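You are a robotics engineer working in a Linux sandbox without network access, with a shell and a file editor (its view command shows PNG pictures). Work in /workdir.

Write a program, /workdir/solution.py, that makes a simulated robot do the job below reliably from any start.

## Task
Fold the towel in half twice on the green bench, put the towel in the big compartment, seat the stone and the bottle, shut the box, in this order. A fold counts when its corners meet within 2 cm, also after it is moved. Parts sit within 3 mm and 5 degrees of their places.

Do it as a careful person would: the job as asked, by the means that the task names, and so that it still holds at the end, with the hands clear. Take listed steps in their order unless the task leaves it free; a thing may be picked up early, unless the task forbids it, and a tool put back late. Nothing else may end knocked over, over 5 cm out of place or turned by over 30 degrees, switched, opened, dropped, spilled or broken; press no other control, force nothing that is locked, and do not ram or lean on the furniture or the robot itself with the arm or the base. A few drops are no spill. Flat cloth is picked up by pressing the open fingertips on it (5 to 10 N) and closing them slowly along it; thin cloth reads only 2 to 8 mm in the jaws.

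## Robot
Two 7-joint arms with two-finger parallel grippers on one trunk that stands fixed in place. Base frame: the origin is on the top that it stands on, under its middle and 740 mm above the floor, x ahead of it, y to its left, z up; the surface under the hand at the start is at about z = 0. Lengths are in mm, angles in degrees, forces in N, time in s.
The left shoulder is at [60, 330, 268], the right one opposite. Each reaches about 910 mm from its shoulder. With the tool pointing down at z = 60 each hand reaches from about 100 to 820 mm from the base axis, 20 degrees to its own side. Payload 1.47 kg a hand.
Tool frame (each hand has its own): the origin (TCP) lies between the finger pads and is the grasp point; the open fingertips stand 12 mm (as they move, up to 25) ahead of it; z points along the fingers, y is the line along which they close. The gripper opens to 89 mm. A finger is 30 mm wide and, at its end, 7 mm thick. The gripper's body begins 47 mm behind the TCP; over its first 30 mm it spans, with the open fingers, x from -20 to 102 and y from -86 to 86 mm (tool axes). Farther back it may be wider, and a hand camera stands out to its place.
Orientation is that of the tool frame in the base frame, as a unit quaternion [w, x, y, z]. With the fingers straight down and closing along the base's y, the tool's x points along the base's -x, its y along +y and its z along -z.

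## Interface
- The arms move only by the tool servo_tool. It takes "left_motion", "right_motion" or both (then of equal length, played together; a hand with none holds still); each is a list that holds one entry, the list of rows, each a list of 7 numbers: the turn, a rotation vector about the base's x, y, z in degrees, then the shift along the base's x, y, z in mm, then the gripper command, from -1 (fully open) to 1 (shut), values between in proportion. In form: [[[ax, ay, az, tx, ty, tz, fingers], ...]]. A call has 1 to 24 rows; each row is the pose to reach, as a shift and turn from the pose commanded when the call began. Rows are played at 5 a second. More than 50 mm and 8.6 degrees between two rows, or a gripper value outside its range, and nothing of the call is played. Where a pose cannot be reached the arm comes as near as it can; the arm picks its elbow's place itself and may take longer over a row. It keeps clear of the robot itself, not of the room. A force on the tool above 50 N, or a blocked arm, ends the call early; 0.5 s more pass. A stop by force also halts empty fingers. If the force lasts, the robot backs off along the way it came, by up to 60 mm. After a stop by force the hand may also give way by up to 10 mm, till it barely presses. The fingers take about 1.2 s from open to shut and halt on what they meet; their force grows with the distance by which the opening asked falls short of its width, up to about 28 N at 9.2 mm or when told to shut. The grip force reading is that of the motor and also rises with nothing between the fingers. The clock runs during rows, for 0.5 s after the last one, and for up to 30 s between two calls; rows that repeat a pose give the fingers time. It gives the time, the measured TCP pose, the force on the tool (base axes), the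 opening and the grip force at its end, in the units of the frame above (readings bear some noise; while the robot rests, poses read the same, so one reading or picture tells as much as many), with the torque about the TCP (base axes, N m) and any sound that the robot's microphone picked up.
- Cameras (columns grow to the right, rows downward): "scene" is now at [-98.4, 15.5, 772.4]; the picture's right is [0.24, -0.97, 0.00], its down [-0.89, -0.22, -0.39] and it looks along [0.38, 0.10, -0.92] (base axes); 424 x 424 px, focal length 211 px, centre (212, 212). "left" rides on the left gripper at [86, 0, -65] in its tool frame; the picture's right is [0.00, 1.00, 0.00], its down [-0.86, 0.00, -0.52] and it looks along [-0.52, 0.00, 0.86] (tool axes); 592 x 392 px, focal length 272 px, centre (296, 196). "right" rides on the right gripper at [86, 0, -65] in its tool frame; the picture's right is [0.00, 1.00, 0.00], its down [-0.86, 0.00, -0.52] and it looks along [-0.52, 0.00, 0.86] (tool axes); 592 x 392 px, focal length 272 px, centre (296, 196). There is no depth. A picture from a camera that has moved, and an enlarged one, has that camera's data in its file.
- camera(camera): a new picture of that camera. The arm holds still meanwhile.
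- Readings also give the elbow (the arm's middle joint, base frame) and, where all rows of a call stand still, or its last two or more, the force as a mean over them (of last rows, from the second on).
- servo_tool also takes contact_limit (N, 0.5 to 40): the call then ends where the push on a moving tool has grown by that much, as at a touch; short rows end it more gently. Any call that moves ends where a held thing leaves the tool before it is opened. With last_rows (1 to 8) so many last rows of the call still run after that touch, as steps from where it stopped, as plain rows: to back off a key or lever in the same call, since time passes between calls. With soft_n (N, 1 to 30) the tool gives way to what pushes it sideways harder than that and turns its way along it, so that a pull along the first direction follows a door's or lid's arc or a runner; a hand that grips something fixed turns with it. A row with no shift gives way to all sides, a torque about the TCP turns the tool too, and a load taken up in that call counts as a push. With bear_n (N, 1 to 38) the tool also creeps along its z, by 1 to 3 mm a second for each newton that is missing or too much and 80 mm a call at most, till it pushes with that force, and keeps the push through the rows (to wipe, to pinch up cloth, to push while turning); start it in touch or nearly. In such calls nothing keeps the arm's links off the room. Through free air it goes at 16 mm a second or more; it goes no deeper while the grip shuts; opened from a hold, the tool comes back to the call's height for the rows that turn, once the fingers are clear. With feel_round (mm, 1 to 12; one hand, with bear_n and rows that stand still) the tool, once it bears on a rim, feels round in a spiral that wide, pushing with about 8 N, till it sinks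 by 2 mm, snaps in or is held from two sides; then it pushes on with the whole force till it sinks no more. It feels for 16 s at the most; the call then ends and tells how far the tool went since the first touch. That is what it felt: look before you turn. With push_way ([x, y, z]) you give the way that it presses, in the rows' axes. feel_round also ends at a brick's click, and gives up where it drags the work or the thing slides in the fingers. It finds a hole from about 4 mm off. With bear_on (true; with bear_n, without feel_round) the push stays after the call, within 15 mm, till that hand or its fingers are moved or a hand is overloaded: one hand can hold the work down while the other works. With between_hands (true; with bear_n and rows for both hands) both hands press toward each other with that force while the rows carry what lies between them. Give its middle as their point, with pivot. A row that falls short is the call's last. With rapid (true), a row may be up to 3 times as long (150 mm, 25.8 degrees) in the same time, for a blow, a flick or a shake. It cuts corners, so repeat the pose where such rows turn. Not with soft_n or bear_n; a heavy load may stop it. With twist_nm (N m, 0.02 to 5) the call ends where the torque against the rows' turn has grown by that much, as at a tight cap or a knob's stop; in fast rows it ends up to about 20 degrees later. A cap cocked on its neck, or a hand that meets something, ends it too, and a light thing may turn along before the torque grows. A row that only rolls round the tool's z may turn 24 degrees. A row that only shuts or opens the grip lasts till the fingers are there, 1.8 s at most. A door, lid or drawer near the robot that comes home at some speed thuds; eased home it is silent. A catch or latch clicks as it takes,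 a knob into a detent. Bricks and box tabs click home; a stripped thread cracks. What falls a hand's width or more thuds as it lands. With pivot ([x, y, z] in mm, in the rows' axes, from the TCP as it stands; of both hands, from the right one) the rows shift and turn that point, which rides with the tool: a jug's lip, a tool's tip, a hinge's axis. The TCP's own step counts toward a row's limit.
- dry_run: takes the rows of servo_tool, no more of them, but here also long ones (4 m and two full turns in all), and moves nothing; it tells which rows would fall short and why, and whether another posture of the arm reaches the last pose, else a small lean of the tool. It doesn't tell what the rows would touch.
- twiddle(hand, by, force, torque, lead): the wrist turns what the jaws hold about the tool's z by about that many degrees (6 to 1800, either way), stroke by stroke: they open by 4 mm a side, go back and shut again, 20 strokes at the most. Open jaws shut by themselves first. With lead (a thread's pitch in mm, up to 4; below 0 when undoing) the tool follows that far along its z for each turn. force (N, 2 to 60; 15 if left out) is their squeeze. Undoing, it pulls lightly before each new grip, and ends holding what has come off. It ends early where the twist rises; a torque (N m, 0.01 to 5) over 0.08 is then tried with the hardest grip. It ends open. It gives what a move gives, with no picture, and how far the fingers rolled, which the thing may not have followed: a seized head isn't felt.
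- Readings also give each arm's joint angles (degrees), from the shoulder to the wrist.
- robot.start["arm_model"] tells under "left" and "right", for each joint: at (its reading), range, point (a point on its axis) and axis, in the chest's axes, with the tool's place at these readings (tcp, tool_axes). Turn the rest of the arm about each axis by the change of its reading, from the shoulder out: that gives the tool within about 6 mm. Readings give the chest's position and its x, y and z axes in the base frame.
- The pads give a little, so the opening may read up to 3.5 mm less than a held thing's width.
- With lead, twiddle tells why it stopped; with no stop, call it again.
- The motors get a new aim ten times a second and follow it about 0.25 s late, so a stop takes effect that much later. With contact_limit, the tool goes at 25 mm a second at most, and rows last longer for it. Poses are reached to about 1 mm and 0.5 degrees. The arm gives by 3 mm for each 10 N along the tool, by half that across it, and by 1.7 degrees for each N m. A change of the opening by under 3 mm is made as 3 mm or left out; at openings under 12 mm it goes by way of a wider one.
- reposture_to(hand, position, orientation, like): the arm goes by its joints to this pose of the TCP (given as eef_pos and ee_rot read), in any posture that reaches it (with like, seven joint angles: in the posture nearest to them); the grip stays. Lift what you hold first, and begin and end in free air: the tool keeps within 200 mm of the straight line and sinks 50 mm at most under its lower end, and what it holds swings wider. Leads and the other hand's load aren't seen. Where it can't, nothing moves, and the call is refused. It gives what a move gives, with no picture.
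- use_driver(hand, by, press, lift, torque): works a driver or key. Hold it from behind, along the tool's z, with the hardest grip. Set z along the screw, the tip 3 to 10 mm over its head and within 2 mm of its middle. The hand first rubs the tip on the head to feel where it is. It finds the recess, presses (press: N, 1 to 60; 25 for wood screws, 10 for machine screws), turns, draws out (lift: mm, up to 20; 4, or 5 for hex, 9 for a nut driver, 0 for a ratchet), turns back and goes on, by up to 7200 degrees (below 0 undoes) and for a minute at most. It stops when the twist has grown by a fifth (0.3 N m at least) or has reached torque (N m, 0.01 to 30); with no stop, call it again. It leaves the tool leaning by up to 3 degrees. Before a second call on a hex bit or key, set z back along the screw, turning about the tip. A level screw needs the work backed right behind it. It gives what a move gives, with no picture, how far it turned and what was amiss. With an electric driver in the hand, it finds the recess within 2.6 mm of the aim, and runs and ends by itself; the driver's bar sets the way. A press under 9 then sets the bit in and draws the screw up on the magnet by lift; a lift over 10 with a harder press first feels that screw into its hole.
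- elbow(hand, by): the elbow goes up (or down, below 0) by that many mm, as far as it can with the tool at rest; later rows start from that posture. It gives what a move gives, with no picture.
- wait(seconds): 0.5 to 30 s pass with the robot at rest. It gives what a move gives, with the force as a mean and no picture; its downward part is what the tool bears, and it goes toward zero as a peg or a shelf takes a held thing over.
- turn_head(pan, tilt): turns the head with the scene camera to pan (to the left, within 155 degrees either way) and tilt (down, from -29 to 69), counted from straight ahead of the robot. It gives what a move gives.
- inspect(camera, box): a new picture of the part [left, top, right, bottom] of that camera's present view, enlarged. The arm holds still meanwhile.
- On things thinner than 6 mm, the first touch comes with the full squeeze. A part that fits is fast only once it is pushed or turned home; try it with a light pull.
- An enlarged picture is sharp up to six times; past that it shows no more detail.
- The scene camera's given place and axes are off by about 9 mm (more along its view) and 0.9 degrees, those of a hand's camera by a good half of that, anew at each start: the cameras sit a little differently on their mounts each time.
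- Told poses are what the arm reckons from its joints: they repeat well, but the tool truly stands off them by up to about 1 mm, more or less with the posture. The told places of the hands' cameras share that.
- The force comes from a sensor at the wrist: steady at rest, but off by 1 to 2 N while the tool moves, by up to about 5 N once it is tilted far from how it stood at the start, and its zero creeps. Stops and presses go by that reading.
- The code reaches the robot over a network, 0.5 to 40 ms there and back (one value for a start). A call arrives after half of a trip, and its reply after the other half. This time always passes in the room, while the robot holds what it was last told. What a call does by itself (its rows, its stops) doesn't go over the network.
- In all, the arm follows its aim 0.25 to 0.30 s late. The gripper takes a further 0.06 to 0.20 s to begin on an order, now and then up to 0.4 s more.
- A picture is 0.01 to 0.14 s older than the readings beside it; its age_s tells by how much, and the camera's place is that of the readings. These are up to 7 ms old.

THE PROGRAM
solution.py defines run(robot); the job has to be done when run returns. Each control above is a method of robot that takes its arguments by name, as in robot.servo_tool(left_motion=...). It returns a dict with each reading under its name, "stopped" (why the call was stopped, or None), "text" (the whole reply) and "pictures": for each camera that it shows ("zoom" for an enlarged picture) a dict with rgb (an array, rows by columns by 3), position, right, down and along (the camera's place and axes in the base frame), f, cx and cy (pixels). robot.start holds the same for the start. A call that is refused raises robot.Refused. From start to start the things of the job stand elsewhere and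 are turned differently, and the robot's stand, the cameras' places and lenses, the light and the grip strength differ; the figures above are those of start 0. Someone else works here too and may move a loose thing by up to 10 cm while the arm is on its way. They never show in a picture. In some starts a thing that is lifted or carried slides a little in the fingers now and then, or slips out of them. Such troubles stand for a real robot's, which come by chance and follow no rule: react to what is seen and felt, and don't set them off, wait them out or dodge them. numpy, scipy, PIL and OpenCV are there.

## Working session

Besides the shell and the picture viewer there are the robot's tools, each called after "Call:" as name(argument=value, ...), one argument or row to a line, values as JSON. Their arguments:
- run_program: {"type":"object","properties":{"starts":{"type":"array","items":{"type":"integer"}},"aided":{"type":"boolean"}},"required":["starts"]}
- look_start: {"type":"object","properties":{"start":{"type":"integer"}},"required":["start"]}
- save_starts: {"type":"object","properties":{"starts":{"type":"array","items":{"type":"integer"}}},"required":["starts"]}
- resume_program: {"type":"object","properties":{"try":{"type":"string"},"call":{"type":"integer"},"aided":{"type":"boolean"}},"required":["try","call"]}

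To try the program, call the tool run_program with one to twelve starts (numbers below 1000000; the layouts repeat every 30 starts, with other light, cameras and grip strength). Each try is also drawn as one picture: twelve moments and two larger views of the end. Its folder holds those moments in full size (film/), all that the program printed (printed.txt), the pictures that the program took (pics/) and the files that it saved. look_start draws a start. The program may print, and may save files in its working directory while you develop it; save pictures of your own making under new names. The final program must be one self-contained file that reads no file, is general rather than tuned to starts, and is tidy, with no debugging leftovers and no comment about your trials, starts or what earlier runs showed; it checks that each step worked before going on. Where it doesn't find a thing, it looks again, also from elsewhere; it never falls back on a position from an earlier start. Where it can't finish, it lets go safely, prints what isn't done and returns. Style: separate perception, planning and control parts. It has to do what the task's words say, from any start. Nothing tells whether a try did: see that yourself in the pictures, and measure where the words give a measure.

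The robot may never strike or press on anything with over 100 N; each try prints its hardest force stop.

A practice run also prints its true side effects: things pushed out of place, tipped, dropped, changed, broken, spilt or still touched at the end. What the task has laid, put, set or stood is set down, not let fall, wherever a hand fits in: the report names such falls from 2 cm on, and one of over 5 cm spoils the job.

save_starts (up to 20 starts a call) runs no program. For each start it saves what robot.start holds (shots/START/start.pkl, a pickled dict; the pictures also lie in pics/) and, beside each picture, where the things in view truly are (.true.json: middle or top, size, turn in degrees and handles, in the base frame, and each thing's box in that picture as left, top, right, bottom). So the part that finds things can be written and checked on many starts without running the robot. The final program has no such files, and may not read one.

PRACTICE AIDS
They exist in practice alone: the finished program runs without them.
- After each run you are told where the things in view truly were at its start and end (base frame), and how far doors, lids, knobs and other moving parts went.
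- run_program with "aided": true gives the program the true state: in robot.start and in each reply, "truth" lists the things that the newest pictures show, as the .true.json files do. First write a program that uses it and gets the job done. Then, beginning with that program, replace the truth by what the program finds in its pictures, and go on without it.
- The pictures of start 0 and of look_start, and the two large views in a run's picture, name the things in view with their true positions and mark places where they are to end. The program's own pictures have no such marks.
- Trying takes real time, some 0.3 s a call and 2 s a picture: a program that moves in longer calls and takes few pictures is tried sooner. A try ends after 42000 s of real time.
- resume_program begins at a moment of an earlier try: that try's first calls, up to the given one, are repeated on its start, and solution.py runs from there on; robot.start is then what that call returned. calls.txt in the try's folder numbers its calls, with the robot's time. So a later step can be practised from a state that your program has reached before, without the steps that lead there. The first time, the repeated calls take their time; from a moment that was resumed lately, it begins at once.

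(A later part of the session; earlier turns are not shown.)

```bash
cd /workdir && cat src/g_strokes.py
```

```text
# ======================================================================================
# Planning: handling the towel
#
# Every step with the towel is a stroke. To spread, halve or stow it, the jaws bite an edge,
# lift the towel till it hangs, take it to a station and lay it down there. The second fold,
# the flip, is made where the towel lies. A shift slides it over the bench under pressed
# fingertips. The frame of a bite faces from the edge into the cloth. A jaw's state is its
# frame, then its height and its tilt.
# ======================================================================================

BITE_DEPTH, CORNER_ROOM, LEAST_SPAN = 15.0, 50.0, 88.0
FULL_SPAN = TOWEL_SIDE - 2 * CORNER_ROOM
HALF_SIDE = TOWEL_SIDE / 2
FLIPPED_LENGTH = HALF_SIDE + 6.5
SPANS = (LEAST_SPAN, 145.0, FULL_SPAN)
BERTH = {"stone": 50.0, "bottle": 80.0, "lid": 12.0}
TILTS = (0.0, 20.0, -20.0, 40.0, -40.0)


@dataclass(frozen=True)
class Jaw:
    """A hand at the towel's edge, with its camera to the left (side 1) or right (-1) and its wrist leaning that way."""
    hand: str
    side: int
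    lean: float = 0.0

    def pose(self, state, opening=3.0):
        axes = tool_axes(state[..., 2] - 90 * self.side, -self.lean, self.side * state[..., 4])
        tips = at_height(state[..., :2], state[..., 3] + 15 * np.sin(np.radians(abs(self.lean))))
        return Pose(tips - tip_length(opening) * axes[..., 2], axes)


@dataclass(frozen=True)
class Rub:
    """How the fingertips go from a `first` to a `last` opening while they press on the cloth.

    The jaw goes ahead by the part `drift` of that change, and its rear finger stands lower by `heel`.
    `trim` is a tilt that makes up for how the hand is off level.
    """
    first: float
    last: float
    drift: float
    heel: float
    force: float
    trim: float = 0.0

    @property
    def openings(self):
        return np.r_[[self.first] * 3, np.linspace(self.first, self.last, 11), self.last]

    def state(self, frames, opening, height=4.0):
        tilt = self.trim + np.degrees(np.arctan2(self.heel, max(opening + 7, 15)))
        return np.array([(*frame, height, tilt) for frame in placed(frames, self.drift * abs(opening - self.first))])


BITES = {"spread": Rub(42.0, 0.0, 0.2, 1.2, 8.0), "halve": Rub(46.0, 0.0, 0.2, 1.2, 8.0),
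         "flip": Rub(55.0, 0.0, 0.35, 2.0, 8.0), "stow": Rub(70.0, 0.0, 0.35, 3.0, 8.0), "shift": Rub(88.0, 88.0, 0.0, 0.0, 8.0)}
WIPE = Rub(14.0, 88.0, 0.5, 5.0, 4.0)


@dataclass(frozen=True)
class Stroke:
    """`kind` is "spread", "halve", "flip", "stow" or "shift"; the jaws hold at `offsets` to the left of the station."""
    kind: str
    offsets: tuple
    width: float
    length: float = TOWEL_SIDE

    @property
    def span(self):
        return self.offsets[0] - self.offsets[-1]

    @property
    def side(self):
        return 1 if sum(self.offsets) >= 0 else -1

    @property
    def way(self):
        """(along, height) of the jaws at the station."""
        if self.kind == "spread":
            return (self.length, 360.0 - 0.3 * self.span), (self.length - 215.0, 115.0), (0.0, 7.0)
        if self.kind == "halve":
            return (-25.0, 285.0), (215.0, 115.0), (110.0, 85.0), (31.0, 7.0)
        if self.kind == "flip":
            angles = np.linspace(0, np.pi, 21)
            return tuple(zip(34 + (self.length - 76) * (1 - np.cos(angles)) / 2, 8 + 105 * np.sin(angles) ** 1.4))
        return (55.0, 280.0), (65.0, 200.0), (20.0, 150.0), (-40.0, 80.0), (-60.0, 16.0)

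    @property
    def backing(self):
        """How far the jaws go back as they open, so that the finger on the cloth stays in place."""
        return 28.0 if self.kind in ("spread", "halve") else 0.0

    @property
    def sheet(self):
        """The part of the bench that the cloth sweeps, in the station's frame."""
        first, last = (-25.0, self.length - 10) if self.kind == "spread" else (-25.0, 185.0)
        return Rect(np.array([(first + last) / 2, 0.0]), 0.0, (last - first, self.width))

    @property
    def stances(self):
        """The ways to put the hands on the bites, which are listed from left to right."""
        if not self.span:
            return [(Jaw(hand, side),) for hand in HANDS for side in (1, -1)]
        lean = float(np.interp(self.span, (LEAST_SPAN, 180), (24, 0)))
        ways = [(1, lean / 2, -1, lean / 2), (1, 0.0, -1, max(lean, 16.0)), (1, max(lean, 16.0), -1, 0.0)]
        ways += [(side, 0.0, side, 0.0) for side in (1, -1) if self.span > 180]
        return [(Jaw(hands[0], *way[:2]), Jaw(hands[1], *way[2:])) for hands in (HANDS, HANDS[::-1]) for way in ways]

    def state(self, station, along, height):
        return np.array([(*placed(station, along, offset), height, 0.0) for offset in self.offsets])

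    def middle(self, station):
        """Where the middle of the towel comes to lie."""
        if self.kind == "flip":
            return placed(station, 0.75 * self.length, *self.offsets)[:2]
        return placed(station, 0.0 if self.kind == "stow" else self.sheet.centre[0])[:2]

    def tips(self, station):
        """Frames at which the towel's free corners come to lie, facing into the cloth."""
        if self.kind == "spread":
            return [placed(station, self.length + 30 - 0.3 * self.span, 0.75 * end * self.span, -135 * end) for end in (1, -1)]
        if self.kind == "halve":
            return [placed(station, 0.0, end * HALF_SIDE, -45 * end) for end in (1, -1)]
        return [placed(station, self.length, 0.0, 135 * self.side) if self.kind == "flip" else placed(station, -102.0)]

    def next_holds(self, frames):
        """The holds that the towel may offer once this stroke has laid it at these stations."""
        if self.kind == "halve":
            return [flipping_hold(placed(frames, 0.0, end * HALF_SIDE, -90 * end), end) for end in (1, -1)]
        if self.kind != "spread":
            return [stowing_hold(*self.tips(frames))] if self.kind == "flip" else []
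        if not self.span:
            return [Hold(spreading(LEAST_SPAN, end), [placed(placed(frames, 230, end * 40, -110 * end), 0, across) for across in (44, -44)])
                    for end in (1, -1)]
        edges = [placed(frames, self.length - 50, 0.0, 180), placed(frames, 130, self.side * (self.width / 2 - BITE_DEPTH), -90 * self.side)]
        return [Hold(HALVE, [placed(edge, 0.0, offset) for offset in HALVE.offsets]) for edge in edges]


@dataclass
class Hold:
    """The frames of the bites for a stroke, a cost for how little it promises and, for a flip, its station."""
    stroke: Stroke
    bites: list
    cost: float = 0.0
    station: np.ndarray = None

    def moved(self, origin, goals):
        return replace(self, bites=[moved(bite, origin, goals) for bite in self.bites],
                       station=None if self.station is None else moved(self.station, origin, goals))


def spreading(span, end, length=325.0):
    """The stroke that lays the towel out from jaws `span` apart, with a corner by the left (end 1) or the right one."""
    width = min(TOWEL_SIDE, span + 150.0)
    outer = min(width / 2 - CORNER_ROOM, span) if span < FULL_SPAN else span / 2
    return Stroke("spread", tuple(sorted({end * outer, end * (outer - span)}, reverse=True)), width, length)


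HALVE = Stroke("halve", (FULL_SPAN / 2, -FULL_SPAN / 2), TOWEL_SIDE)
STOW, SHIFT = Stroke("stow", (0.0,), HALF_SIDE), Stroke("shift", (0.0,), TOWEL_SIDE)


def flipping_hold(station, side, length=TOWEL_SIDE):
    """`station` faces from one pair of tips of the halved towel to the other, with the cloth on its left (side 1) or right."""
    offset = side * HALF_SIDE / 2
    return Hold(Stroke("flip", (offset,), HALF_SIDE, length), [placed(station, BITE_DEPTH, offset)], station=station)


def stowing_hold(tips):
    """`tips` faces from the four tips of the folded towel to its middle."""
    return Hold(STOW, [placed(tips, 21.0)])


def unfolding_holds(towel, likely_tips):
    """The holds that bring a rumpled towel nearer to hanging flat from both ends of one edge. A stroke costs about 40."""
    def bite(index):
        return placed(np.r_[towel.at(index), towel.inward(index)], BITE_DEPTH)

    def pair(first, second):
        left, right = bite(min(first, second)), bite(max(first, second))
        facing = heading(left_of(right[:2] - left[:2]))
        return [np.r_[frame[:2], facing + np.clip(wrap(frame[2] - facing), -35, 35)] for frame in (left, right)]

    def hem(index):
        """How likely the outline is an edge of the cloth's own there."""
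        return towel.thinness(bite(index)) * (0.3 + 0.7 * towel.free.take(index, mode="wrap"))

    def tip(corner):
        """How likely a corner is one of the cloth's own."""
        thin = max(towel.thinness(placed(np.r_[corner.point, corner.inward], depth)) for depth in (26.0, 45.0))
        expected = any(norm(corner.point - tips[:2]) < 80 for tips in likely_tips)
        return 1 - (1 - np.sqrt(corner.merit) * (0.15 + 0.85 * thin)) * (0.7 if expected else 1.0)

    corners, room = sorted(towel.corners, key=tip)[-5:], int(CORNER_ROOM)
    holds = [Hold(spreading(0.0, 1), [bite(index)], 150 - 25 * hem(index)) for index in range(0, len(towel.outline), 30)]
    holds += [Hold(spreading(0.0, 1), [np.r_[point, facing]], 190.0) for point in towel.prism.lattice(40)
              if towel.depth_inside(point) > 25 for facing in (0, 45, 90, 135)]
    for corner, way in itertools.product(corners, (1, -1)):
        first, run = corner.index + way * room, towel.smooth_run(corner.index, way)
        holds.append(Hold(spreading(0.0, 1), [bite(first)], 150 - 25 * (tip(corner) + hem(first))))
        for span in SPANS:
            steps = [step for step in range(int(span), int(span) + 60, 4) if span <= norm((bite(first + way * step) - bite(first))[:2]) < span + 25]
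            for second in [first + way * step for step in steps[:1] + steps[1:][-1:]]:
                beyond = np.clip(abs(second - corner.index) + 20 - run, 0, 60)
                hope = hem(first) * hem(second) * (0.5 + 0.5 * tip(corner)) * (1 - beyond / 200)
                cost = 135 - 10 * (tip(corner) + hem(first) + hem(second)) - hope * (33 + 0.16 * span)
                holds.append(Hold(spreading(span, way), pair(first, second), cost))
    for start, end in itertools.permutations(corners, 2):
        chord, arc = end.point - start.point, (end.index - start.index) % len(towel.outline)
        skews = np.abs(wrap(np.array([start.inward - 45, end.inward - 135]) - heading(chord)))
        if 200 < norm(chord) < TOWEL_SIDE + 12 and arc < 400 and skews.max() < 35:
            first, second = start.index + room, start.index + arc - room
            hope = np.sqrt(tip(start) * tip(end) * hem(first) * hem(second))
            holds.append(Hold(HALVE, pair(first, second), 120 * (1 - hope) + 0.1 * (TOWEL_SIDE - norm(chord)) + 0.2 * skews.sum()))
    return holds


def folded_holds(towel, stroke, station):
    """The next holds on a towel that a stroke has folded at a station; none if its outline is not that of the fold."""
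    middle = np.r_[towel.prism.centre, station[2] + wrap(towel.prism.yaw - station[2], 90.0)]
    size = np.ptp(np.percentile(towel.seen_from(middle), (8, 92), axis=0), axis=0)
    excess = size - (HALF_SIDE, stroke.width)
    note("folded?", excess, towel.area / size.prod())
    if (excess > 22).any() or (excess < -22).any() or not 0.9 < towel.area / size.prod() < 1.06:
        return []
    if stroke.kind == "flip":
        return [stowing_hold(towel.square_corner(placed(middle, size[0] / 2, -stroke.side * size[1] / 2, 135 * stroke.side)))]
    tips = {end: towel.square_corner(placed(middle, -size[0] / 2, end * size[1] / 2, -45 * end))[:2] for end in (1, -1)}
    holds = [flipping_hold(np.r_[tips[end], heading(tips[-end] - tips[end])], end, norm(tips[1] - tips[-1])) for end in tips]
    return [replace(hold, bites=[placed(bite, towel.edge_ahead(bite, 15.0) + BITE_DEPTH) for bite in hold.bites]) for hold in holds]


def arm_margin(hand, joints, room, opening):
    """How far a working arm is from its limits and from the room."""
    tool = arm_chain(hand, joints)[2]
    prisms = [prism for prism in (*room.prisms.values(), *FEET[:2], *FEET[4:]) if (tool.point[..., 2] < prism.height + 100).any()]
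    points = gripper_points(opening)
    from_shoulder = (norm(arm_spheres(hand, joints) - SHOULDER[other(hand)]) - SPHERE_RADII).min(-1)
    return np.min([3 * (joint_slack(joints) - 3), reach_slack(joints) - 3, room_gap(hand, joints, room.walls) - 13,
                   3 * things_gap(tool, points, prisms), things_gap(tool, points, FEET[2:4]) - 21,
                   np.nan_to_num(from_shoulder - 148), 2 * np.nan_to_num(80 - np.abs(joints[..., 4]))], axis=0)


def pair_margin(joints):
    """How far the working arms are from each other, or the one from the resting other."""
    gap = arms_gap({**{hand: resting_posture(hand) for hand in HANDS}, **joints})
    return 5 * (gap - 4) if len(joints) == 2 else 2 * (gap - 33)


def poise(stance, frames, height, tilts, room, opening=3.0):
    """Tilts each jaw at its frames so as to give its arm most room. Returns the states, the margins and the windings.

    A winding counts the full turns by which a wrist differs from its jaw's facing; it cannot change on the way.
    """
    frames = np.array(frames)
    states = np.concatenate([frames, np.broadcast_to([height, 0.0], frames.shape[:2] + (2,))], -1)
    joints, margins = np.full(frames.shape[:2] + (7,), np.nan), np.full(frames.shape[:2], -99.0)
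    for (index, jaw), tilt in itertools.product(enumerate(stance), tilts):
        tight = np.flatnonzero((margins[index] < 25) & (margins[:index] > 0).all(0))
        trial = upright_posture(jaw.hand, jaw.pose(np.c_[states[index, tight, :4], np.full(len(tight), tilt)], opening))
        tight, trial = tight[np.isfinite(trial[:, 0])], trial[np.isfinite(trial[:, 0])]
        margin = arm_margin(jaw.hand, trial, room, opening)
        better = margin > margins[index, tight] + 4
        states[index, tight[better], 4] = tilt
        joints[index, tight[better]], margins[index, tight[better]] = trial[better], margin[better]
    margin = np.minimum(margins.min(0), pair_margin({jaw.hand: postures for jaw, postures in zip(stance, joints)}))
    return states, margin, windings(stance, states, joints)


def windings(stance, states, joints):
    turns = [(posture[..., 0] - posture[..., 6] - state[..., 2] + 90 * jaw.side) / 360
             for jaw, state, posture in zip(stance, states, joints)]
    return np.nan_to_num(np.round(turns)).astype(int)


def tightness(margin):
    """The cost of working with so little room."""
    return np.where(margin > 0, 100 / (np.clip(margin, 0, 40) + 4), np.inf)


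def widened(state, span):
    """The same state with the jaws that far apart."""
    middle = state[:, :2].mean(0)
    return np.c_[middle + span / 2 * unit(state[:, :2] - middle), state[:, 2:]]


def glide(states, step):
    """Closely spaced states of the jaws through the given ones; two jaws turn about their middle."""
< truncated lines 292-300 >
...okes[0] + (spokes[1] - spokes[0]) * part) @ turn(2, -turned * part)[:2, :2]
            rows.append(state)
    return np.array(rows)


def way_margin(stance, joints, states, room, opening=3.0):
    """The least margin of the arms as they follow the jaws through these states."""
    rows = glide(states, 45.0)
    postures = {jaw.hand: follow(jaw.hand, joints[jaw.hand], jaw.pose(rows[:, index], opening)) for index, jaw in enumerate(stance)}
    return min([pair_margin(postures).min()] + [arm_margin(hand, postures[hand], room, opening).min() for hand in postures])


def postures_at(stance, state):
    return {jaw.hand: upright_posture(jaw.hand, jaw.pose(own)) for jaw, own in zip(stance, state)}


@dataclass
class Course:
    """A planned stroke: the jaws' states from the bite till they hang at the station, and from there till they let go."""
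    stroke: Stroke
    stance: tuple
    station: np.ndarray
    carry: list
    lay: list
    cost: float

    def sweeps(self, towel, points):
        """How far points lie from the part of the bench that the towel and the jaws pass over."""
        spots = [towel.outline]
        spots += [jaw.pose(state).outward(gripper_points(56.0))[:36, :2] for jaw, state in zip(self.stance, self.carry[0])]
        if self.stroke is SHIFT:
            spots += [moved(at_height(point, 0.0), self.carry[0][0, :3], glide(self.carry + self.lay, 40.0)[:, 0, :3])[:, :2]
                      for point in towel.outline[::20]]
        elif self.stroke.kind in ("spread", "halve"):
            spots += [self.carry[-2][:, :2].mean(0) + 0.3 * self.stroke.width * direction(np.arange(0, 360, 45)),
                      np.array([placed(self.station, *corner)[:2] for corner in self.stroke.sheet.corners()])]
        hull = cv2.convexHull(np.concatenate(spots).astype(np.float32))[:, 0]
        normals = -left_of(unit(np.roll(hull, -1, 0) - hull))
        return (points @ normals.T - (hull * normals).sum(1)).max(-1)


class StrokePlanner:
    """Finds for a hold the hands and the station from which the later strokes can be made too."""

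    SHIFTING, IN_THE_WAY = 16.0, {"stone": 5.0, "bottle": 5.0, "lid": 8.0}

    def __init__(self, room, box):
        room = room.without("towel", *SEATS)
        self.box, self.room = box, room.with_open_box()
        self.grid = Grid(room.bench.centre, np.ptp(room.bench.corners(), axis=0) / 2 + 60, 8.0)
        self.clearance = room.clearance(self.grid.points)
        self.frames, self.stations = {}, {}

    @staticmethod
    def _sheets(stroke, frames):
        return np.stack([placed(frames, *point)[..., :2] for point in stroke.sheet.lattice(50)], -2)

    def _free_frames(self, stroke):
        """The stations at which the cloth has room, how much, and the cost of the strokes that would follow."""
        if stroke is STOW:
            centre = self.box.pose.outward(at_height(COMPARTMENT.centre, 0.0))
            return np.array([(*centre[:2], self.box.yaw + turned) for turned in range(45, 360, 90)]), np.full(4, 99.0), np.zeros(4)
        frames = np.array(list(itertools.product(range(0, 680, 22), range(-506, 507, 22), range(0, 360, 15))), float)
        middles = placed(frames, stroke.sheet.centre[0])[:, :2]
        frames = frames[np.max([norm(middles - SHOULDER[hand][:2]) for hand in HANDS], axis=0) < 760]
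        margins = self.grid.read(self.clearance, self._sheets(stroke, frames), -99.0).min(1)
        free = np.flatnonzero(margins > 0)
        free = free[np.linspace(0, len(free) - 1, min(len(free), 2500)).astype(int)]
        onward = np.array([self._costs(hold) for hold in stroke.next_holds(frames[free])])
        onward = np.minimum(onward - onward.min(initial=999.0), 2 * self.SHIFTING)
        return frames[free], margins[free], onward.min(0) if stroke is HALVE else onward.mean(0)

    def _workable(self, stroke, stance):
        """The stations at which a stance can make a stroke, their costs and the hands' difference in winding."""
        if stroke not in self.frames:
            self.frames[stroke] = self._free_frames(stroke)
        if (stroke, stance) not in self.stations:
            (frames, margins, onward), first = self.frames[stroke], None
            for key in ((stroke.way[-1][0] - stroke.backing, 45.0), *stroke.way[::-1]):
                _, margin, winding = self._poise_at(stroke, stance, frames, key)
                first = winding if first is None else first
                keep = (margin > 0) & (winding == first).all(0)
                frames, margins, onward, first = frames[keep], np.minimum(margins, margin)[keep], onward[keep], first[:, keep]
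            self.stations[stroke, stance] = frames, tightness(margins) + onward, first[0] - first[-1]
        return self.stations[stroke, stance]

    def _poise_at(self, stroke, stance, frames, key):
        along, height = key
        tilts, opening = (TILTS, 3.0) if height > 50 else (TILTS[:3 if stroke.kind == "spread" else 1], 30.0)
        return poise(stance, [placed(frames, along, offset) for offset in stroke.offsets], height, tilts, self.room, opening)

    def _passing(self, stance, keys):
        """What it costs a hand to pass one (frames, height, opening) after another."""
        _, margins, turns = zip(*(poise(stance, [frames], height, TILTS[:1], self.room, opening) for frames, height, opening in keys))
        return tightness(np.min(margins, axis=0) * (np.ptp(turns, axis=0)[0] == 0))

    def _taking(self, hold, stance):
        """For holds with arrays of frames: the jaws' first states, and what it costs a stance to make the stroke."""
        stroke = hold.stroke
        bitten, margin, winding = poise(stance, hold.bites, 0.0, TILTS[:1], self.room, BITES[stroke.kind].first + 6)
        if stroke.kind == "flip":
            keys = (BITE_DEPTH, 0.0, 60.0), (*stroke.way[10], 3.0), (stroke.length - 35, 0.0, FULL_OPENING)
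            return [bitten], self._passing(stance, [(placed(hold.station, along, *stroke.offsets), *rest) for along, *rest in keys])
        inward, height = stroke.way[0][1] * np.array((0.3, 0.95) if stroke is STOW else (0.12, 0.6))
        lifted, good = bitten.copy(), margin > 0
        ahead = inward * np.mean([direction(frames[good, 2]) for frames in hold.bites], axis=0)
        lifted[:, good], high, high_winding = poise(stance, [frames[good] + at_height(ahead, 0.0) for frames in hold.bites], height, TILTS, self.room)
        margin[good] = np.where((high_winding == winding[:, good]).all(0), np.minimum(margin[good], high), 0.0)
        _, costs, twists = self._workable(stroke, stance)
        laying = np.array([costs[twists == twist].min(initial=np.inf) for twist in (0, 1, 2, -2, -1)])[(winding[0] - winding[-1]).clip(-2, 2)]
        return [bitten, lifted], tightness(margin) + sum(jaw.lean ** 2 for jaw in stance) / 80 + laying

    def _costs(self, hold):
        """For holds with arrays of frames: the cost of the stroke in the best stance, and after a flip that of stowing."""
        costs = np.min([self._taking(hold, stance)[1] for stance in hold.stroke.stances], axis=0)
        if hold.stroke.kind == "flip":
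            costs += np.minimum(self._costs(*hold.stroke.next_holds(hold.station)), 3 * self.SHIFTING)
        return costs

    def onward(self, stroke, stance, carry, joints, span, loose, dread=1.0):
        """The best course for jaws that start from these postures, pass the states `carry` and then keep a span, or None.

        `dread` weighs the cost of having loose things in the way.
        """
        frames, costs, twists = self._workable(stroke, stance)
        winding, sheets = windings(stance, carry[0], [joints[jaw.hand] for jaw in stance]), self._sheets(stroke, frames)
        costs = np.where(twists == winding[0] - winding[-1], costs + norm(frames[:, :2] - carry[0][0, :2]) / 150, np.inf)
        for name, prism in loose.items():
            costs += dread * self.IN_THE_WAY[name] * (prism.distance(sheets).min(-1, initial=999) < BERTH[name])
        for _ in range(12):
            if not np.isfinite(costs).any():
                break
            best = costs.argmin()
            keys = [self._poise_at(stroke, stance, frames[best:best + 1], key) for key in stroke.way]
            unwind = 360.0 * (keys[0][2][0, 0] - winding[0])
            lay = [widened(states[:, 0] + [0, 0, unwind, 0, 0], span) for states, _, _ in keys]
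            middle = glide([carry[-1], lay[0]], 10.0)
            middle = middle[len(middle) // 2]
            middle[:, 3] = lay[0][:, 3]
            leaving = np.c_[placed(lay[-1], -stroke.backing), lay[-1][:, 3:] + [60.0, 0]]
            for pull in (0.0, 0.3, 0.6):
                via = middle + np.r_[pull * ((420.0, 0.0) - middle[:, :2].mean(0)), 0, 0, 0]
                if way_margin(stance, joints, [*carry, via, *lay, leaving], self.room) > 0:
                    return Course(stroke, stance, frames[best] + [0, 0, unwind], [*carry, via, lay[0]], lay[1:], costs[best])
            costs[(norm(frames[:, :2] - frames[best, :2]) < 40) & (np.abs(wrap(frames[:, 2] - frames[best, 2])) < 20)] = np.inf
        return None

    def _course(self, hold, stance, carry, loose):
        joints = postures_at(stance, carry[0])
        if hold.stroke.kind != "flip":
            return self.onward(hold.stroke, stance, carry, joints, hold.stroke.span, loose)
        states = carry + [hold.stroke.state(hold.station, *key) for key in hold.stroke.way]
        if way_margin(stance, joints, states[::3], self.room) > 0:
            return Course(hold.stroke, stance, hold.station, states[:17], states[17:], 0.0)
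        return None

    def _shifts(self, hold, towel):
        """Courses that slide the towel to where a hold can be taken with room to spare."""
        middle = np.mean(hold.bites, axis=0)
        start = placed(middle, 45.0, 0.0, 90.0) if hold.stroke.kind in ("spread", "halve") else np.r_[towel.prism.centre, middle[2]]
        steps = np.array(list(itertools.product(range(-360, 361, 30), range(-360, 361, 30), range(-180, 181, 18))), float)
        rim = at_height(towel.outline[::30], 0.0)
        first, midway, last = (-np.min([self.grid.read(self.clearance, moved(point, start, start + part * steps), -99.0) for point in rim], axis=0)
                               for part in (0.0, 0.5, 1.0))
        allowed = 30.0 if hold.stroke.kind in ("spread", "halve") else -5.0
        keep = (midway < np.maximum(1.5 * allowed, first + 5)) & (last < allowed)
        steps, costs = steps[keep], (norm(steps[:, :2]) / 40 + np.abs(steps[:, 2]) / 12 + 0.2 * (midway.clip(0) + (last + 10).clip(0)))[keep]
        for slip in ((0, 0, 0), (18, 18, 12), (-18, -18, 12), (18, -18, -12), (-18, 18, -12)):
            costs = costs + self._costs(hold.moved(start, start + steps + slip)).clip(max=90.0 if any(slip) else np.inf) / 5
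            keep = np.argsort(costs)[:min(np.isfinite(costs).sum(), 600)]
            steps, costs = steps[keep], costs[keep]
        for stance, turned in itertools.product(SHIFT.stances, (0.0, 45.0, -45.0)) if len(steps) else ():
            totals = costs + abs(turned) / 10 + self._passing(stance, [(start + part * steps + [0, 0, turned], 0.0, FULL_OPENING) for part in (0, 0.5, 1)])
            states = [np.r_[start + part * steps[totals.argmin()] + [0, 0, turned], 0.0, 0.0][None] for part in (0, 1)]
            if np.isfinite(totals.min()) and way_margin(stance, postures_at(stance, states[0]), states, self.room, FULL_OPENING) > 0:
                yield Course(SHIFT, stance, states[1][0, :3], states[:1], states[1:], hold.cost + totals.min())

    def courses(self, holds, towel, loose, shifts_made):
        """Courses for these holds or towards them, the most promising first. `loose` has the things that can be put aside."""
        options = []
        for stroke in {hold.stroke for hold in holds}:
            group = [hold for hold in holds if hold.stroke == stroke]
            joined = Hold(stroke, list(np.swapaxes([hold.bites for hold in group], 0, 1)), station=np.array([hold.station for hold in group]))
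            takings = [self._taking(joined, stance) for stance in stroke.stances]
            later = np.nan_to_num(self._costs(joined)) - np.nan_to_num(np.min([costs for _, costs in takings], axis=0))
            for stance, (carry, costs) in zip(stroke.stances, takings):
                options += [(group[index].cost + costs[index] + later[index], group[index], stance, [states[:, index] for states in carry])
                            for index in np.flatnonzero(np.isfinite(costs))]
        shifting = self.SHIFTING * (1 + shifts_made)
        options += [(hold.cost + shifting + 15, hold, None, None) for hold in sorted(holds, key=lambda hold: hold.cost)[:4]]
        while options:
            options.sort(key=lambda option: -option[0])
            cost, hold, stance, carry = options.pop()
            if hold is None:
                yield carry
            elif stance is None:
                options += [(course.cost + shifting, None, None, course) for course in self._shifts(hold, towel)]
            elif course := self._course(hold, stance, carry, loose):
                yield replace(course, cost=cost)


def plan_approach(course, room):
    """Postures just over the bites, as (hand, joints) in the order in which the hands can go there, or None."""
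    over, opening = course.carry[0] + [0, 0, 0, 85.0, 0], BITES[course.stroke.kind].first
    span = norm(over[0, :2] - over[-1, :2])
    for apart, order in itertools.product((0, 50, 100, 160), itertools.permutations(range(len(over)))):
        postures, approach = {hand: resting_posture(hand) for hand in HANDS}, []
        for index in order:
            hand, state = course.stance[index].hand, widened(over, span + apart * len(approach))[index]
            joints = upright_posture(hand, course.stance[index].pose(state))
            refused = any(arm == hand and np.abs(joints - posture).max() < 2 for arm, posture in room.refused)
            if refused or arm_margin(hand, joints, room, opening) <= 0 or arms_gap({**postures, hand: joints}) < 33 or not find_route(
                    hand, postures[hand], joints, lambda trial: posture_gap(hand, trial, room, postures[other(hand)], opening), room):
                break
            postures[hand] = joints
            approach.append((hand, joints))
        else:
            return approach
    return None


def plan_parking(thing, course, towel, room):
    """A carry that takes a thing out of a course's way, and as far as can be out of the reach that the hands share."""
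    def cost_of(points):
        shared = np.max([norm(points - SHOULDER[hand][:2]) for hand in HANDS], axis=0).min(1)
        return 0.3 * (850 - shared).clip(0) + 3 * (BERTH[thing.name] + 25 - course.sweeps(towel, points).min(1)).clip(0)

    carries = (plan_carry(thing, goals, costs, room) for goals, costs in free_poses(thing, room, cost_of))
    return next((carry for carry in carries if carry), None)
```

```bash
cd /workdir && cat dev/cloth.py dev/tail.py dev/build.py dev/rigid.py
```

```text
def KK(): return np.array(_S['truth']['towel']['own_corners'], float)
def tw(tag, frame=None):
    t = _S['truth'].get('towel')
    if t:
        K = KK(); D = np.sort(norm((K[:, None] - K)[..., :2])[np.triu_indices(4, 1)]).round().astype(int).tolist()
        L = K if frame is None else np.c_[Rect(frame[:2], frame[2], (0, 0)).inward(K), K[:, 2]]
        note('TOWEL', tag, 'open', t['lies_open'], 'top', t['top_z'], L.round().astype(int).tolist(), 'dist', D)
        return D
def keep(place, stroke=None, station=None, **more):
    pickle.dump(dict(bench=vars(place.bench), wall=place.wall, things={n: vars(t.pose) for n, t in place.things.items()}, mounts=place.eyes.mounts, stroke=stroke and (vars(stroke), station), **more), open(f"s{_S['calls']:03d}.pkl", 'wb'))
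trace(globals(), 'plan_parking'); trace(Folder, '_choose')
_view0 = Eyes._view
def _view1(s, *a): v = _view0(s, *a); v.call = _S['calls']; return v
Eyes._view = _view1
def closeups(place, folder):
    for tips in folder.stroke.tips(folder.station):
        K = KK(); p = K[norm(K[:, :2] - tips[:2]).argmin()]
        try:
            views = place.scan(at_height(placed(np.r_[p[:2], tips[2]], 35.)[:2], 0.) + drum(70, 0, 20), 250.); note('CLOSEUP', folder.stroke.kind, [v.call for v in views], tips.tolist())
        except Trouble: pass
def run(robot):
    place = _S['place'] = Workplace(Spy(robot)); hist = []
    try:
        place.survey(); note('bench', place.bench, place.wall, brief(list(place.things.values())))
        packer = _S['packer'] = Packer(place); folder = Folder(place, packer); fresh = False
        for k in range(STROKES + 1):
            try:
                holds = folder.find_holds(); stroke, station = folder.stroke, folder.station
                keep(place, stroke, station, views=[v.call for v in place.towel.views])
                D = tw('seen ' + (stroke.kind if stroke else ''), stroke and (placed(station, stroke.length) if stroke.kind == 'flip' else station))
                if stroke and stroke.kind != 'spread':
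                    d = D[1] if stroke.kind == 'halve' else D[5]
                    if fresh: hist.append(d); d < 70 and closeups(place, folder)
                    if d > (18 if stroke.kind == 'halve' else 24): holds = unfolding_holds(place.towel, stroke.tips(station))
                fresh = False
                if k == STROKES or time.time() - _S['t0'] > LIMIT: break
                folder.make(holds); fresh = not folder.shifts_made; hist.append('shift' if folder.shifts_made else folder.stroke.kind + (f'{folder.stroke.span:.0f}' if folder.stroke.kind == 'spread' else ''))
                if folder.stroke is STOW:
                    station = folder.station; place.look_at(at_height(station[:2], 20.), 300.); hist.append(tw('stowed', station)[5]); keep(place, STOW, station); closeups(place, folder); break
            except Trouble as e: hist.append(str(e)[:30])
        print('DONE', *hist)
    except Exception: note(traceback.format_exc()); print(traceback.format_exc()[-300:], hist)
STROKES, LIMIT = 8, 2400
import sys, time, pickle, traceback, functools
np.set_printoptions(precision=1, suppress=True, linewidth=220)
_S = dict(t0=time.time(), truth={}, n=0, place=None, calls=0)
def note(*a):
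    p = _S['place']
    with open('log.txt', 'a') as f: print(f"[{_S['calls']} {p.arms.reply['time'] if p else 0:.0f}s]", *[round(float(x), 2) if isinstance(x, (float, np.floating)) else x for x in a], file=f)
class Spy:
    def __init__(s, r): s.r = r; s.start = r.start; s.Refused = r.Refused
    def __getattr__(s, k):
        def call(**kw):
            _S['calls'] += 1
            out = getattr(s.r, k)(**kw)
            for t in out.get('truth') or []: _S['truth'][t['name']] = t
            if out['stopped'] and 'as much as' not in out['stopped']: note('STOP', k, out['stopped'])
            for l in out['text'].split('\n'):
                if 'sound' in l or 'thud' in l or 'heard' in l or 'reach' in l: note('TEXT', l)
            if k in ('camera', 'inspect'):
                p = _S['place']; pic = list(out['pictures'].values())[0]; m = p.eyes.mounts[kw['camera']]
                pickle.dump(dict(pic=pic, cam=kw['camera'], mount=np.median(m, 0) if m else np.zeros(6), truth=out.get('truth'), tool={h: (p.arms.pose(h).point, p.arms.pose(h).axes, p.arms.width(h)) for h in HANDS}), open(f"v{_S['calls']:03d}.pkl", 'wb'))
                pk = _S.get('packer')
                if pk and pk.name and out.get('truth'):
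                    t = [t for t in out['truth'] if t['name'] == NAMES[pk.name]]
                    if t:
                        t = t[0]; c = pk.held.pose.outward([0, 0, t['size'][2] / 2])
                        note('INHAND', pk.name, (np.array(t['centre']) - c) @ p.arms.pose(pk.hand).axes, 'yaw', 0 if pk.name == 'bottle' else wrap(t['yaw'] - pk.held.yaw, 180), 'tilt', t['tilt'], 'w', p.arms.width(pk.hand))
            return out
        return call
NAMES = {'box': 'cleaning kit box', 'lid': 'kit box lid', 'stone': 'oilstone', 'bottle': 'dropper bottle'}
def brief(x):
    if isinstance(x, Thing): return f"{x.name}@{x.pose.point} {x.yaw:.1f}{'' if x.upright else ' lying'}"
    if isinstance(x, Carry): return f"carry {x.hand} to {x.goal.point} worth {x.worth:.0f}"
    if isinstance(x, (tuple, list)): return '(' + ','.join(brief(y) for y in x) + ')'
    if isinstance(x, (float, np.floating)): return f'{x:.2f}'
    if isinstance(x, (str, int, bool, np.bool_, np.ndarray)) or x is None: return str(x)
    return '.'
def trace(owner, name):
    f = owner[name] if isinstance(owner, dict) else getattr(owner, name)
    @functools.wraps(f)
    def g(*a, **k):
        t = time.process_time(); out = f(*a, **k); note(name, *[x for x in a if isinstance(x, str)], '->', brief(out), f'cpu {time.process_time()-t:.1f}'); return out
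    owner.__setitem__(name, g) if isinstance(owner, dict) else setattr(owner, name, g)
def _init(s, *a):
    Exception.__init__(s, *a); note('TROUBLE', *a); _S.setdefault('troubles', []).append(str(a[0])[:60])
Trouble.__init__ = _init
import glob,sys
src=''.join(open(f).read() for f in sorted(glob.glob('/workdir/src/[a-z]_*.py')))
open('/workdir/dev/lib.py','w').write(src)
if len(sys.argv)>1:
    extra='' if sys.argv[1]=='final' else ''.join('\n\n'+open(f).read() for f in sys.argv[1:])
    open('/workdir/solution.py','w').write(src+extra)
for n in ('fit_held','plan_relay','locate_roughly'): trace(globals(), n)
trace(Workplace, 'measure'); trace(Packer, '_approach'); trace(Packer, '_sits')
def run(robot):
    place = _S['place'] = Workplace(Spy(robot))
    try:
        t = [t for t in robot.start['truth'] if t['name'] == 'towel'][0]
        place.towel = type('T', (), dict(prism=bounding_rect(np.array(t['corners']), 30.)))
        place.survey(); note('bench', place.bench, place.wall, place.eyes.mounts['scene'], brief(list(place.things.values())))
        packer = _S['packer'] = Packer(place)
        for name in ('stone', 'bottle', 'lid'):
            for k in range(12):
                try: packer.seat(name); break
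                except Trouble: pass
            else: raise Trouble('gave up')
        print('DONE', _S.get('troubles'))
    except Exception: note(traceback.format_exc()); print(traceback.format_exc()[-150:], _S.get('troubles'))
```

```bash
cd /workdir && cat src/h_control.py
```

```text
# ======================================================================================
# Control
# ======================================================================================

class Arms:
    """Moves the arms and keeps the last readings and the commanded poses."""

    ROWS_PER_CALL = 21

    def __init__(self, robot):
        self.robot = robot
        self.reply = robot.start
        self.aim = {hand: self.pose(hand) for hand in HANDS}
        self.opening = {hand: min(self.width(hand) + 0.1, FULL_OPENING) for hand in HANDS}
        self.refused = []

    def pose(self, hand):
        w, x, y, z = self.reply[f"{hand}_ee_rot"]
        return Pose(np.array(self.reply[f"{hand}_eef_pos"], float), Rotation.from_quat([x, y, z, w]).as_matrix())

    def joints(self, hand):
        return np.array(self.reply[f"{hand}_joint angles"], float) * JOINT_SIGNS[hand]

    def width(self, hand):
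        return float(self.reply[f"{hand}_grip_width"])

    def force(self, hand):
        return np.array(self.reply[f"{hand}_wrist_force"], float)

    def load(self, hand):
        """The force on the tool and the moment about its origin, in N and N mm."""
        return np.array([self.reply[f"{hand}_wrist_force"], self.reply[f"{hand}_moment"]], float) * [[1], [1000]]

    def _rows(self, hand, poses, openings):
        """The rows for these poses; a hand that has fallen behind catches up over several of them."""
        aim, last, rows = self.aim[hand], self.aim[hand], []
        for pose, opening in zip(poses, openings):
            shift, swing = pose.point - last.point, turn_vector(pose.axes @ last.axes.T)
            part = 1 / max(1.0, norm(shift) / 49.0, norm(swing) / 8.5)
            last = Pose(last.point + part * shift, turn_matrix(part * swing) @ last.axes)
            rows.append([*turn_vector(last.axes @ aim.axes.T), *(last.point - aim.point), np.clip(1 - 2 * opening / FULL_OPENING, -1, 1)])
        return [np.array(rows).tolist()]

    def play(self, paths, openings=None, lenient=False, **options):
        """Plays a list of poses for each given hand. Returns whether a touch that was asked for ended it.

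        With `lenient` the hands go on when something leaves their fingers or they fall a little short of a pose.
        """
        count = max(len(path) for path in paths.values())
        paths = {hand: list(path) + [path[-1]] * (count - len(path)) for hand, path in paths.items()}
        grips = {hand: np.broadcast_to((openings or self.opening)[hand], count) for hand in paths}
        first = 0
        while first < count:
            part = slice(first, min(first + self.ROWS_PER_CALL, count))
            motions = {f"{hand}_motion": self._rows(hand, paths[hand][part], grips[hand][part]) for hand in paths}
            try:
                self.reply = self.robot.servo_tool(**motions, **options)
            except self.robot.Refused as refusal:
                raise Trouble(f"a move was refused: {refusal}")
            stopped = self.reply["stopped"] or ""
            hitch = re.search(r"row (\d+).*left the tool", stopped) if stopped else re.search(r"out of reach.*?row (\d+)", self.reply["text"])
            first = min(first + max(int(hitch[1]), 1), part.stop) if hitch else part.stop
            for hand in paths:
                self.opening[hand] = float(grips[hand][first - 1])
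                lost = stopped or hitch or "bear_n" in options or "soft_n" in options
                self.aim[hand] = self.pose(hand) if lost else paths[hand][first - 1]
            if "as much as was asked" in stopped or "feel_round" in options:
                return True
            near = all(norm(self.pose(hand).point - paths[hand][first - 1].point) < (80 if stopped else 30) for hand in paths)
            if (stopped or hitch) and not (lenient and hitch and near):
                raise Trouble(stopped or "out of reach")
        return False

    def move(self, goals, step=45.0, settle=0, **options):
        """Takes the given hands on straight ways to their goals, all arriving together."""
        count = max(len(straight(self.aim[hand], goal, step)) for hand, goal in goals.items())
        return self.play({hand: straight(self.aim[hand], goal, count=count) + [goal] * settle
                          for hand, goal in goals.items()}, **options)

    def shift(self, hand, shift, **options):
        return self.move({hand: self.aim[hand].shifted(shift)}, **options)

    def settle(self, hand, goal):
        """Moves to `goal` and takes up what the arm falls short of it."""
        self.move({hand: goal}, settle=1)
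        pose = self.pose(hand)
        self.move({hand: Pose(2 * goal.point - pose.point, goal.axes @ pose.axes.T @ goal.axes)}, settle=1)

    def grip(self, openings, rows=1):
        ramps = {hand: np.linspace(self.opening[hand], opening, rows + 1)[1:] for hand, opening in openings.items()}
        self.play({hand: [self.aim[hand]] * rows for hand in openings}, ramps, lenient=True)

    def open(self, hand):
        if self.opening[hand] < FULL_OPENING - 0.5:
            self.grip({hand: FULL_OPENING})

    def reposture(self, hand, joints):
        pose = arm_chain(hand, joints)[2]
        x, y, z, w = Rotation.from_matrix(pose.axes).as_quat()
        try:
            self.reply = self.robot.reposture_to(hand=hand, position=pose.point.tolist(), orientation=[w, x, y, z],
                                                 like=(joints * JOINT_SIGNS[hand]).tolist())
        except self.robot.Refused as refusal:
            self.refused.append((hand, joints))
            raise Trouble(f"a posture was refused: {refusal}")
        arrived = norm(self.pose(hand).point - pose.point) < 4.0
        self.aim[hand] = pose if arrived else self.pose(hand)
        if self.reply["stopped"] or not arrived:
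            raise Trouble(self.reply["stopped"] or "the arm did not reach its posture")

    def wait(self, seconds):
        self.reply = self.robot.wait(seconds=seconds)


class Eyes:
    """Takes the pictures and learns how the cameras sit on their mounts."""

    def __init__(self, arms):
        self.arms = arms
        self.mounts = {name: [] for name in (*HANDS, "scene")}
        self.last = {}

    def _view(self, name, picture):
        mount = np.median(self.mounts[name], axis=0) if self.mounts[name] else np.zeros(6)
        return View(picture, mount, self.last[name].bench_tint if name in self.last else None)

    def look(self, name):
        view = self._view(name, self.arms.robot.camera(camera=name)["pictures"][name])
        if name in HANDS and self.arms.width(name) > FULL_OPENING - 1 and len(self.mounts[name]) < 7:
            mount = hand_camera_mount(view, self.arms.pose(name), self.arms.width(name))
            if mount is not None:
                self.mounts[name].append(mount)
                view = view.mounted(np.median(self.mounts[name], axis=0))
        self.last[name] = view
        return view

    def enlarge(self, name, points):
        """A new picture of that part of a camera's last view in which these points lie."""
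        whole = self.last[name]
        pixels, size = whole.project(points), np.array(whole.rgb.shape[1::-1])
        sides = size * min((np.ptp(pixels, axis=0) / size).max(), 1.0)
        first = ((pixels.min(0) + pixels.max(0) - sides) / 2).clip(0, size - sides)
        box = [int(value) for value in (*first, *(first + sides))]
        return self._view(name, self.arms.robot.inspect(camera=name, box=box)["pictures"]["zoom"])


class Workplace:
    """Keeps what is known about the bench and takes the hands safely about it."""

    def __init__(self, robot):
        self.arms = Arms(robot)
        self.eyes = Eyes(self.arms)
        self.bench = self.wall = self.towel = None
        self.things = {}

    @property
    def room(self):
        prisms = {name: thing.prism for name, thing in self.things.items()}
        if self.towel is not None:
            prisms["towel"] = self.towel.prism
        point, normal = self.wall
        return Room(self.bench, [(point + normal * (20.0 if self.eyes.mounts["scene"] else 50.0), normal)], prisms,
                    self.arms.refused)

    def go(self, hand, joints, load=None):
        arms = self.arms
        room = self.room.without(load.name) if load else self.room
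        points = arms.pose(hand).inward(load.skin) if load else None

        def gap_of(postures):
            return posture_gap(hand, postures, room, arms.joints(other(hand)), arms.width(hand), points)

        if np.abs(joints - arms.joints(hand)).max() > 1.0:
            route = find_route(hand, arms.joints(hand), joints, gap_of, room)
            if route is None:
                arms.refused.append((hand, joints))
                raise Trouble(f"no clear way for the {hand} arm")
            for posture in route:
                arms.reposture(hand, posture)

    def travel(self, hand, pose, load=None):
        joints = upright_posture(hand, pose)
        if joint_slack(joints) < 0:
            raise Trouble(f"the {hand} arm cannot take that pose")
        self.go(hand, joints, load)

    def rise(self, *hands):
        """Takes the hands up from the bench, round whatever part of the robot is over them."""
        for _ in range(3):
            low = {hand: self.arms.aim[hand].at(125.0) for hand in hands if self.arms.aim[hand].point[2] < 115.0}
            try:
                return low and self.arms.move(low)
            except Trouble:
                for hand in low:
                    self._give_way(hand)

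    def rest(self, *hands):
        """Takes the hands out of the way; where one is in the other's way, it parts them first."""
        self.rise(*hands)
        order = sorted(hands, key=lambda hand: norm(self.arms.aim[hand].point - SHOULDER[hand]))
        for tries_left in range(5, -1, -1):
            try:
                for hand in order:
                    self.go(hand, resting_posture(hand))
                return
            except Trouble:
                self.arms.refused[:] = [(arm, joints) for arm, joints in self.arms.refused if (joints != resting_posture(arm)).any()]
                if not tries_left:
                    raise
                self._give_way(hand)
                order = [other(hand), hand]

    def _give_way(self, hand):
        """Shifts a hand a little, the way that gives its arm the most room."""
        arms = self.arms
        goals = [arms.aim[hand].shifted(40 * unit(way)) for way in itertools.product((-1, 0, 1), (-1, 0, 1), (0, 1))]
        postures = np.array([follow(hand, arms.joints(hand), [goal])[0] for goal in goals])
        margins = np.minimum(arm_margin(hand, postures, self.room.without("towel").with_open_box(), arms.width(hand)),
                             arms_gap({hand: postures, other(hand): arms.joints(other(hand))}) - 33)
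        with contextlib.suppress(Trouble):
            arms.move({hand: goals[margins.argmax()]}, step=15.0, lenient=True)

    def _aim_camera(self, target, distance, avoid=None):
        """Points a hand's camera at a target from well away from the point `avoid`. Returns the hand, or None."""
        for hand in sorted(HANDS * 2, key=lambda hand: abs(norm(target - SHOULDER[hand]) - 480)):
            joints = looking_posture(hand, target, distance, self.room, self.arms.joints(hand), avoid)
            if joints is not None:
                self.rest(other(hand))
                self.rise(hand)
                with contextlib.suppress(Trouble):
                    self.go(hand, joints)
                    self.arms.open(hand)
                    return hand
        self.rest(*HANDS)
        return None

    def look_at(self, target, distance=340.0, avoid=None):
        hand = self._aim_camera(target, distance, avoid)
        return self.eyes.look(hand) if hand else self.eyes.enlarge("scene", target + drum(200, 0, 40))

    def scan(self, points, distance):
        """Three enlarged pictures of some points from a row of places, and then one of all that is round them."""
        arms, target = self.arms, (points.min(0) + points.max(0)) / 2
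        hand = self._aim_camera(target, distance) or self._aim_camera(target, 400.0)
        if hand is None:
            raise Trouble("no hand gets a look at the towel")
        whole, start = self.eyes.look(hand), arms.aim[hand]
        shifts = np.linspace(-0.38, 0.38, 11)[:, None] * distance * start.axes[:, 1]
        ends = []
        for way in (shifts[5::-1], shifts[5:]):
            postures = follow(hand, arms.joints(hand), [start.shifted(shift) for shift in way])
            gaps = posture_gap(hand, postures, self.room, arms.joints(other(hand)))
            ends.append(way[np.cumprod(np.minimum(posture_margin(hand, postures, self.room), gaps - 10)[1:] > 0).sum()])
        views = []
        for shift in np.linspace(*ends, 3)[[0, 2, 1]]:
            arms.move({hand: start.shifted(shift)}, settle=2, lenient=True)
            views.append(self.eyes.enlarge(hand, points - shift))
        return views + [whole]

    def _note(self, views, names):
        """Notes where the views show the named things."""
        found = [find_thing(view, name, self.bench) for view in views for name in names]
        for thing, _ in sorted(found, key=lambda match: -match[1]):
            if thing and thing.name not in self.things and all(
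                    known.prism.distance(thing.centre) > 0 for known in self.things.values()):
                self.things[thing.name] = turn_insert_ahead(views, thing) if thing.name == "box" else thing

    def search(self, names, looks):
        """Looks for things anew: with the head, then with the hands wherever the bare bench has not been seen."""
        for name in names:
            self.things.pop(name, None)
        self.rest(*HANDS)
        views = overview = [self.eyes.enlarge("scene", at_height(self.bench.outward((along, 0.0)), 0.0) + drum(330, 0, 40))
                            for along in (-290.0, 0.0, 290.0)]
        unseen = replace(self.bench, size=np.subtract(self.bench.size, 60)).lattice(20)
        for looks_left in range(looks, -1, -1):
            self._note(views, [name for name in names if name not in self.things])
            for view in views:
                points = at_height(unseen, 0.0)
                unseen = unseen[(view.sample(view.material("bench"), view.project(points)) < 0.5) | (view.pixel_size(points) > 2.4)]
            hidden = unseen[self.room.without("towel").clearance(unseen) > 12]
            if set(names) <= set(self.things) or not len(hidden) or not looks_left:
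                break
            near = norm(hidden[:, None] - hidden) < 130
            spot = hidden[near[near.sum(1).argmax()]].mean(0)
            views = [self.look_at(at_height(spot, 0.0))]
            unseen = unseen[norm(unseen - spot) > 110]
        return overview

    def measure(self, name):
        """Looks at a thing from near by; searches the bench, the box and the lid if it is not where it was."""
        if name not in self.things or not self._look_round(self.things[name]):
            last = self.things.get(name)
            self.search([name], 10)
            guesses = [self.things[name]] if name in self.things else []
            guesses += [Thing(name, standing(prism.centre, last.yaw if last else 0.0))
                        for prism in self.room.without(name, "stone", "bottle").prisms.values()]
            if not any(self._look_round(guess) for guess in guesses):
                raise Trouble(f"the {name} was not found")
        return self.things[name]

    def _look_round(self, guess):
        """Looks for a thing near a guess, from two sides if need be. Returns whether it is found."""
        name, target = guess.name, at_height(guess.centre, 20.0)
        distance = 340.0 if name in ("box", "lid") else 270.0
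        views = []
        for _ in range(2):
            views.append(self.look_at(target, distance, views[0].pose.point if views else None))
            if self.recognise(views[-1], guess):
                return True
        thing = name != "box" and locate_roughly(views, name, guess.centre, guess.yaw)
        if thing:
            self.things[name] = thing
        return bool(thing)

    def recognise(self, view, guess):
        """Notes where a view shows a thing lying on the bare bench near a guess. Returns whether it does."""
        name = guess.name
        thing, support = fit_thing([view], name, (*guess.centre, guess.yaw), standing if guess.upright else lying)
        if support < 0.6 or not looks_right(view, thing):
            thing, _ = find_thing(view, name, disc(guess.centre, 250.0))
        others = self.room.without(name, "towel", "stone", "bottle").prisms.values() if name != "box" else ()
        if thing is None or any(prism.distance(thing.prism.lattice(20)).min() < -6 for prism in others):
            return False
        self.things[name] = turn_insert_ahead([view], thing) if name == "box" else thing
        return True

    def find_towel(self, near=None):
        """Looks at the towel till nearly all of its outline has been seen against the bench, and then scans it."""
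        if near is None:
            self.rest(*HANDS)
            near = Towel([self.eyes.look("scene")], self.bench).prism.centre
        views = []
        for _ in range(3):
            views.append(self.look_at(at_height(near, 0.0), 500.0, views[-1].pose.point if views else None))
            self.towel = Towel(views, self.bench)
            if (~self.towel.free).sum() < 60:
                break
            near = (self.towel.prism.centre + self.towel.outline[~self.towel.free].mean(0)) / 2
        self._note(views, [name for name in SEATS if name not in self.things])
        rim = self.towel.outline + 25 * unit(self.towel.outline - self.towel.prism.centre)
        distance = np.clip(1.15 * norm(np.array(self.towel.prism.size)), 360.0, 500.0)
        self.towel = Towel(self.scan(at_height(rim, 5.0), distance) + views * (len(views) > 1), self.bench)
        return self.towel

    def _learn_mount(self, hand):
        """Shows a hand's camera its open fingers before one background after another."""
        self.arms.open(hand)
        for wrist in (0.0, 100.0, -100.0, 50.0, -50.0):
            if len(self.eyes.mounts[hand]) < 3:
                self.go(hand, np.r_[resting_posture(hand)[:6], wrist])
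                self.eyes.look(hand)
        self.rest(hand)

    def survey(self):
        self.arms.reply = self.arms.robot.turn_head(pan=0.0, tilt=62.0)
        self.bench, self.wall = find_bench(self.eyes.look("scene"))
        self.rest(*HANDS)
        for hand in HANDS:
            self._learn_mount(hand)
        self.arms.reply = self.arms.robot.turn_head(pan=float(self.bench.centre[1] / 15), tilt=62.0)
        self.bench, self.wall = find_bench(self.eyes.look("scene"))
        overview = self.search(["box", "lid"], 5)
        self.eyes.mounts["scene"] = [scene_camera_mount(overview, [self.measure("lid"), self.measure("box")])]
        self.eyes.last["scene"] = self.eyes.last["scene"].mounted(self.eyes.mounts["scene"][0])
        self.bench, self.wall = find_bench(self.eyes.last["scene"])
        self.search(["stone", "bottle"], 5)
```

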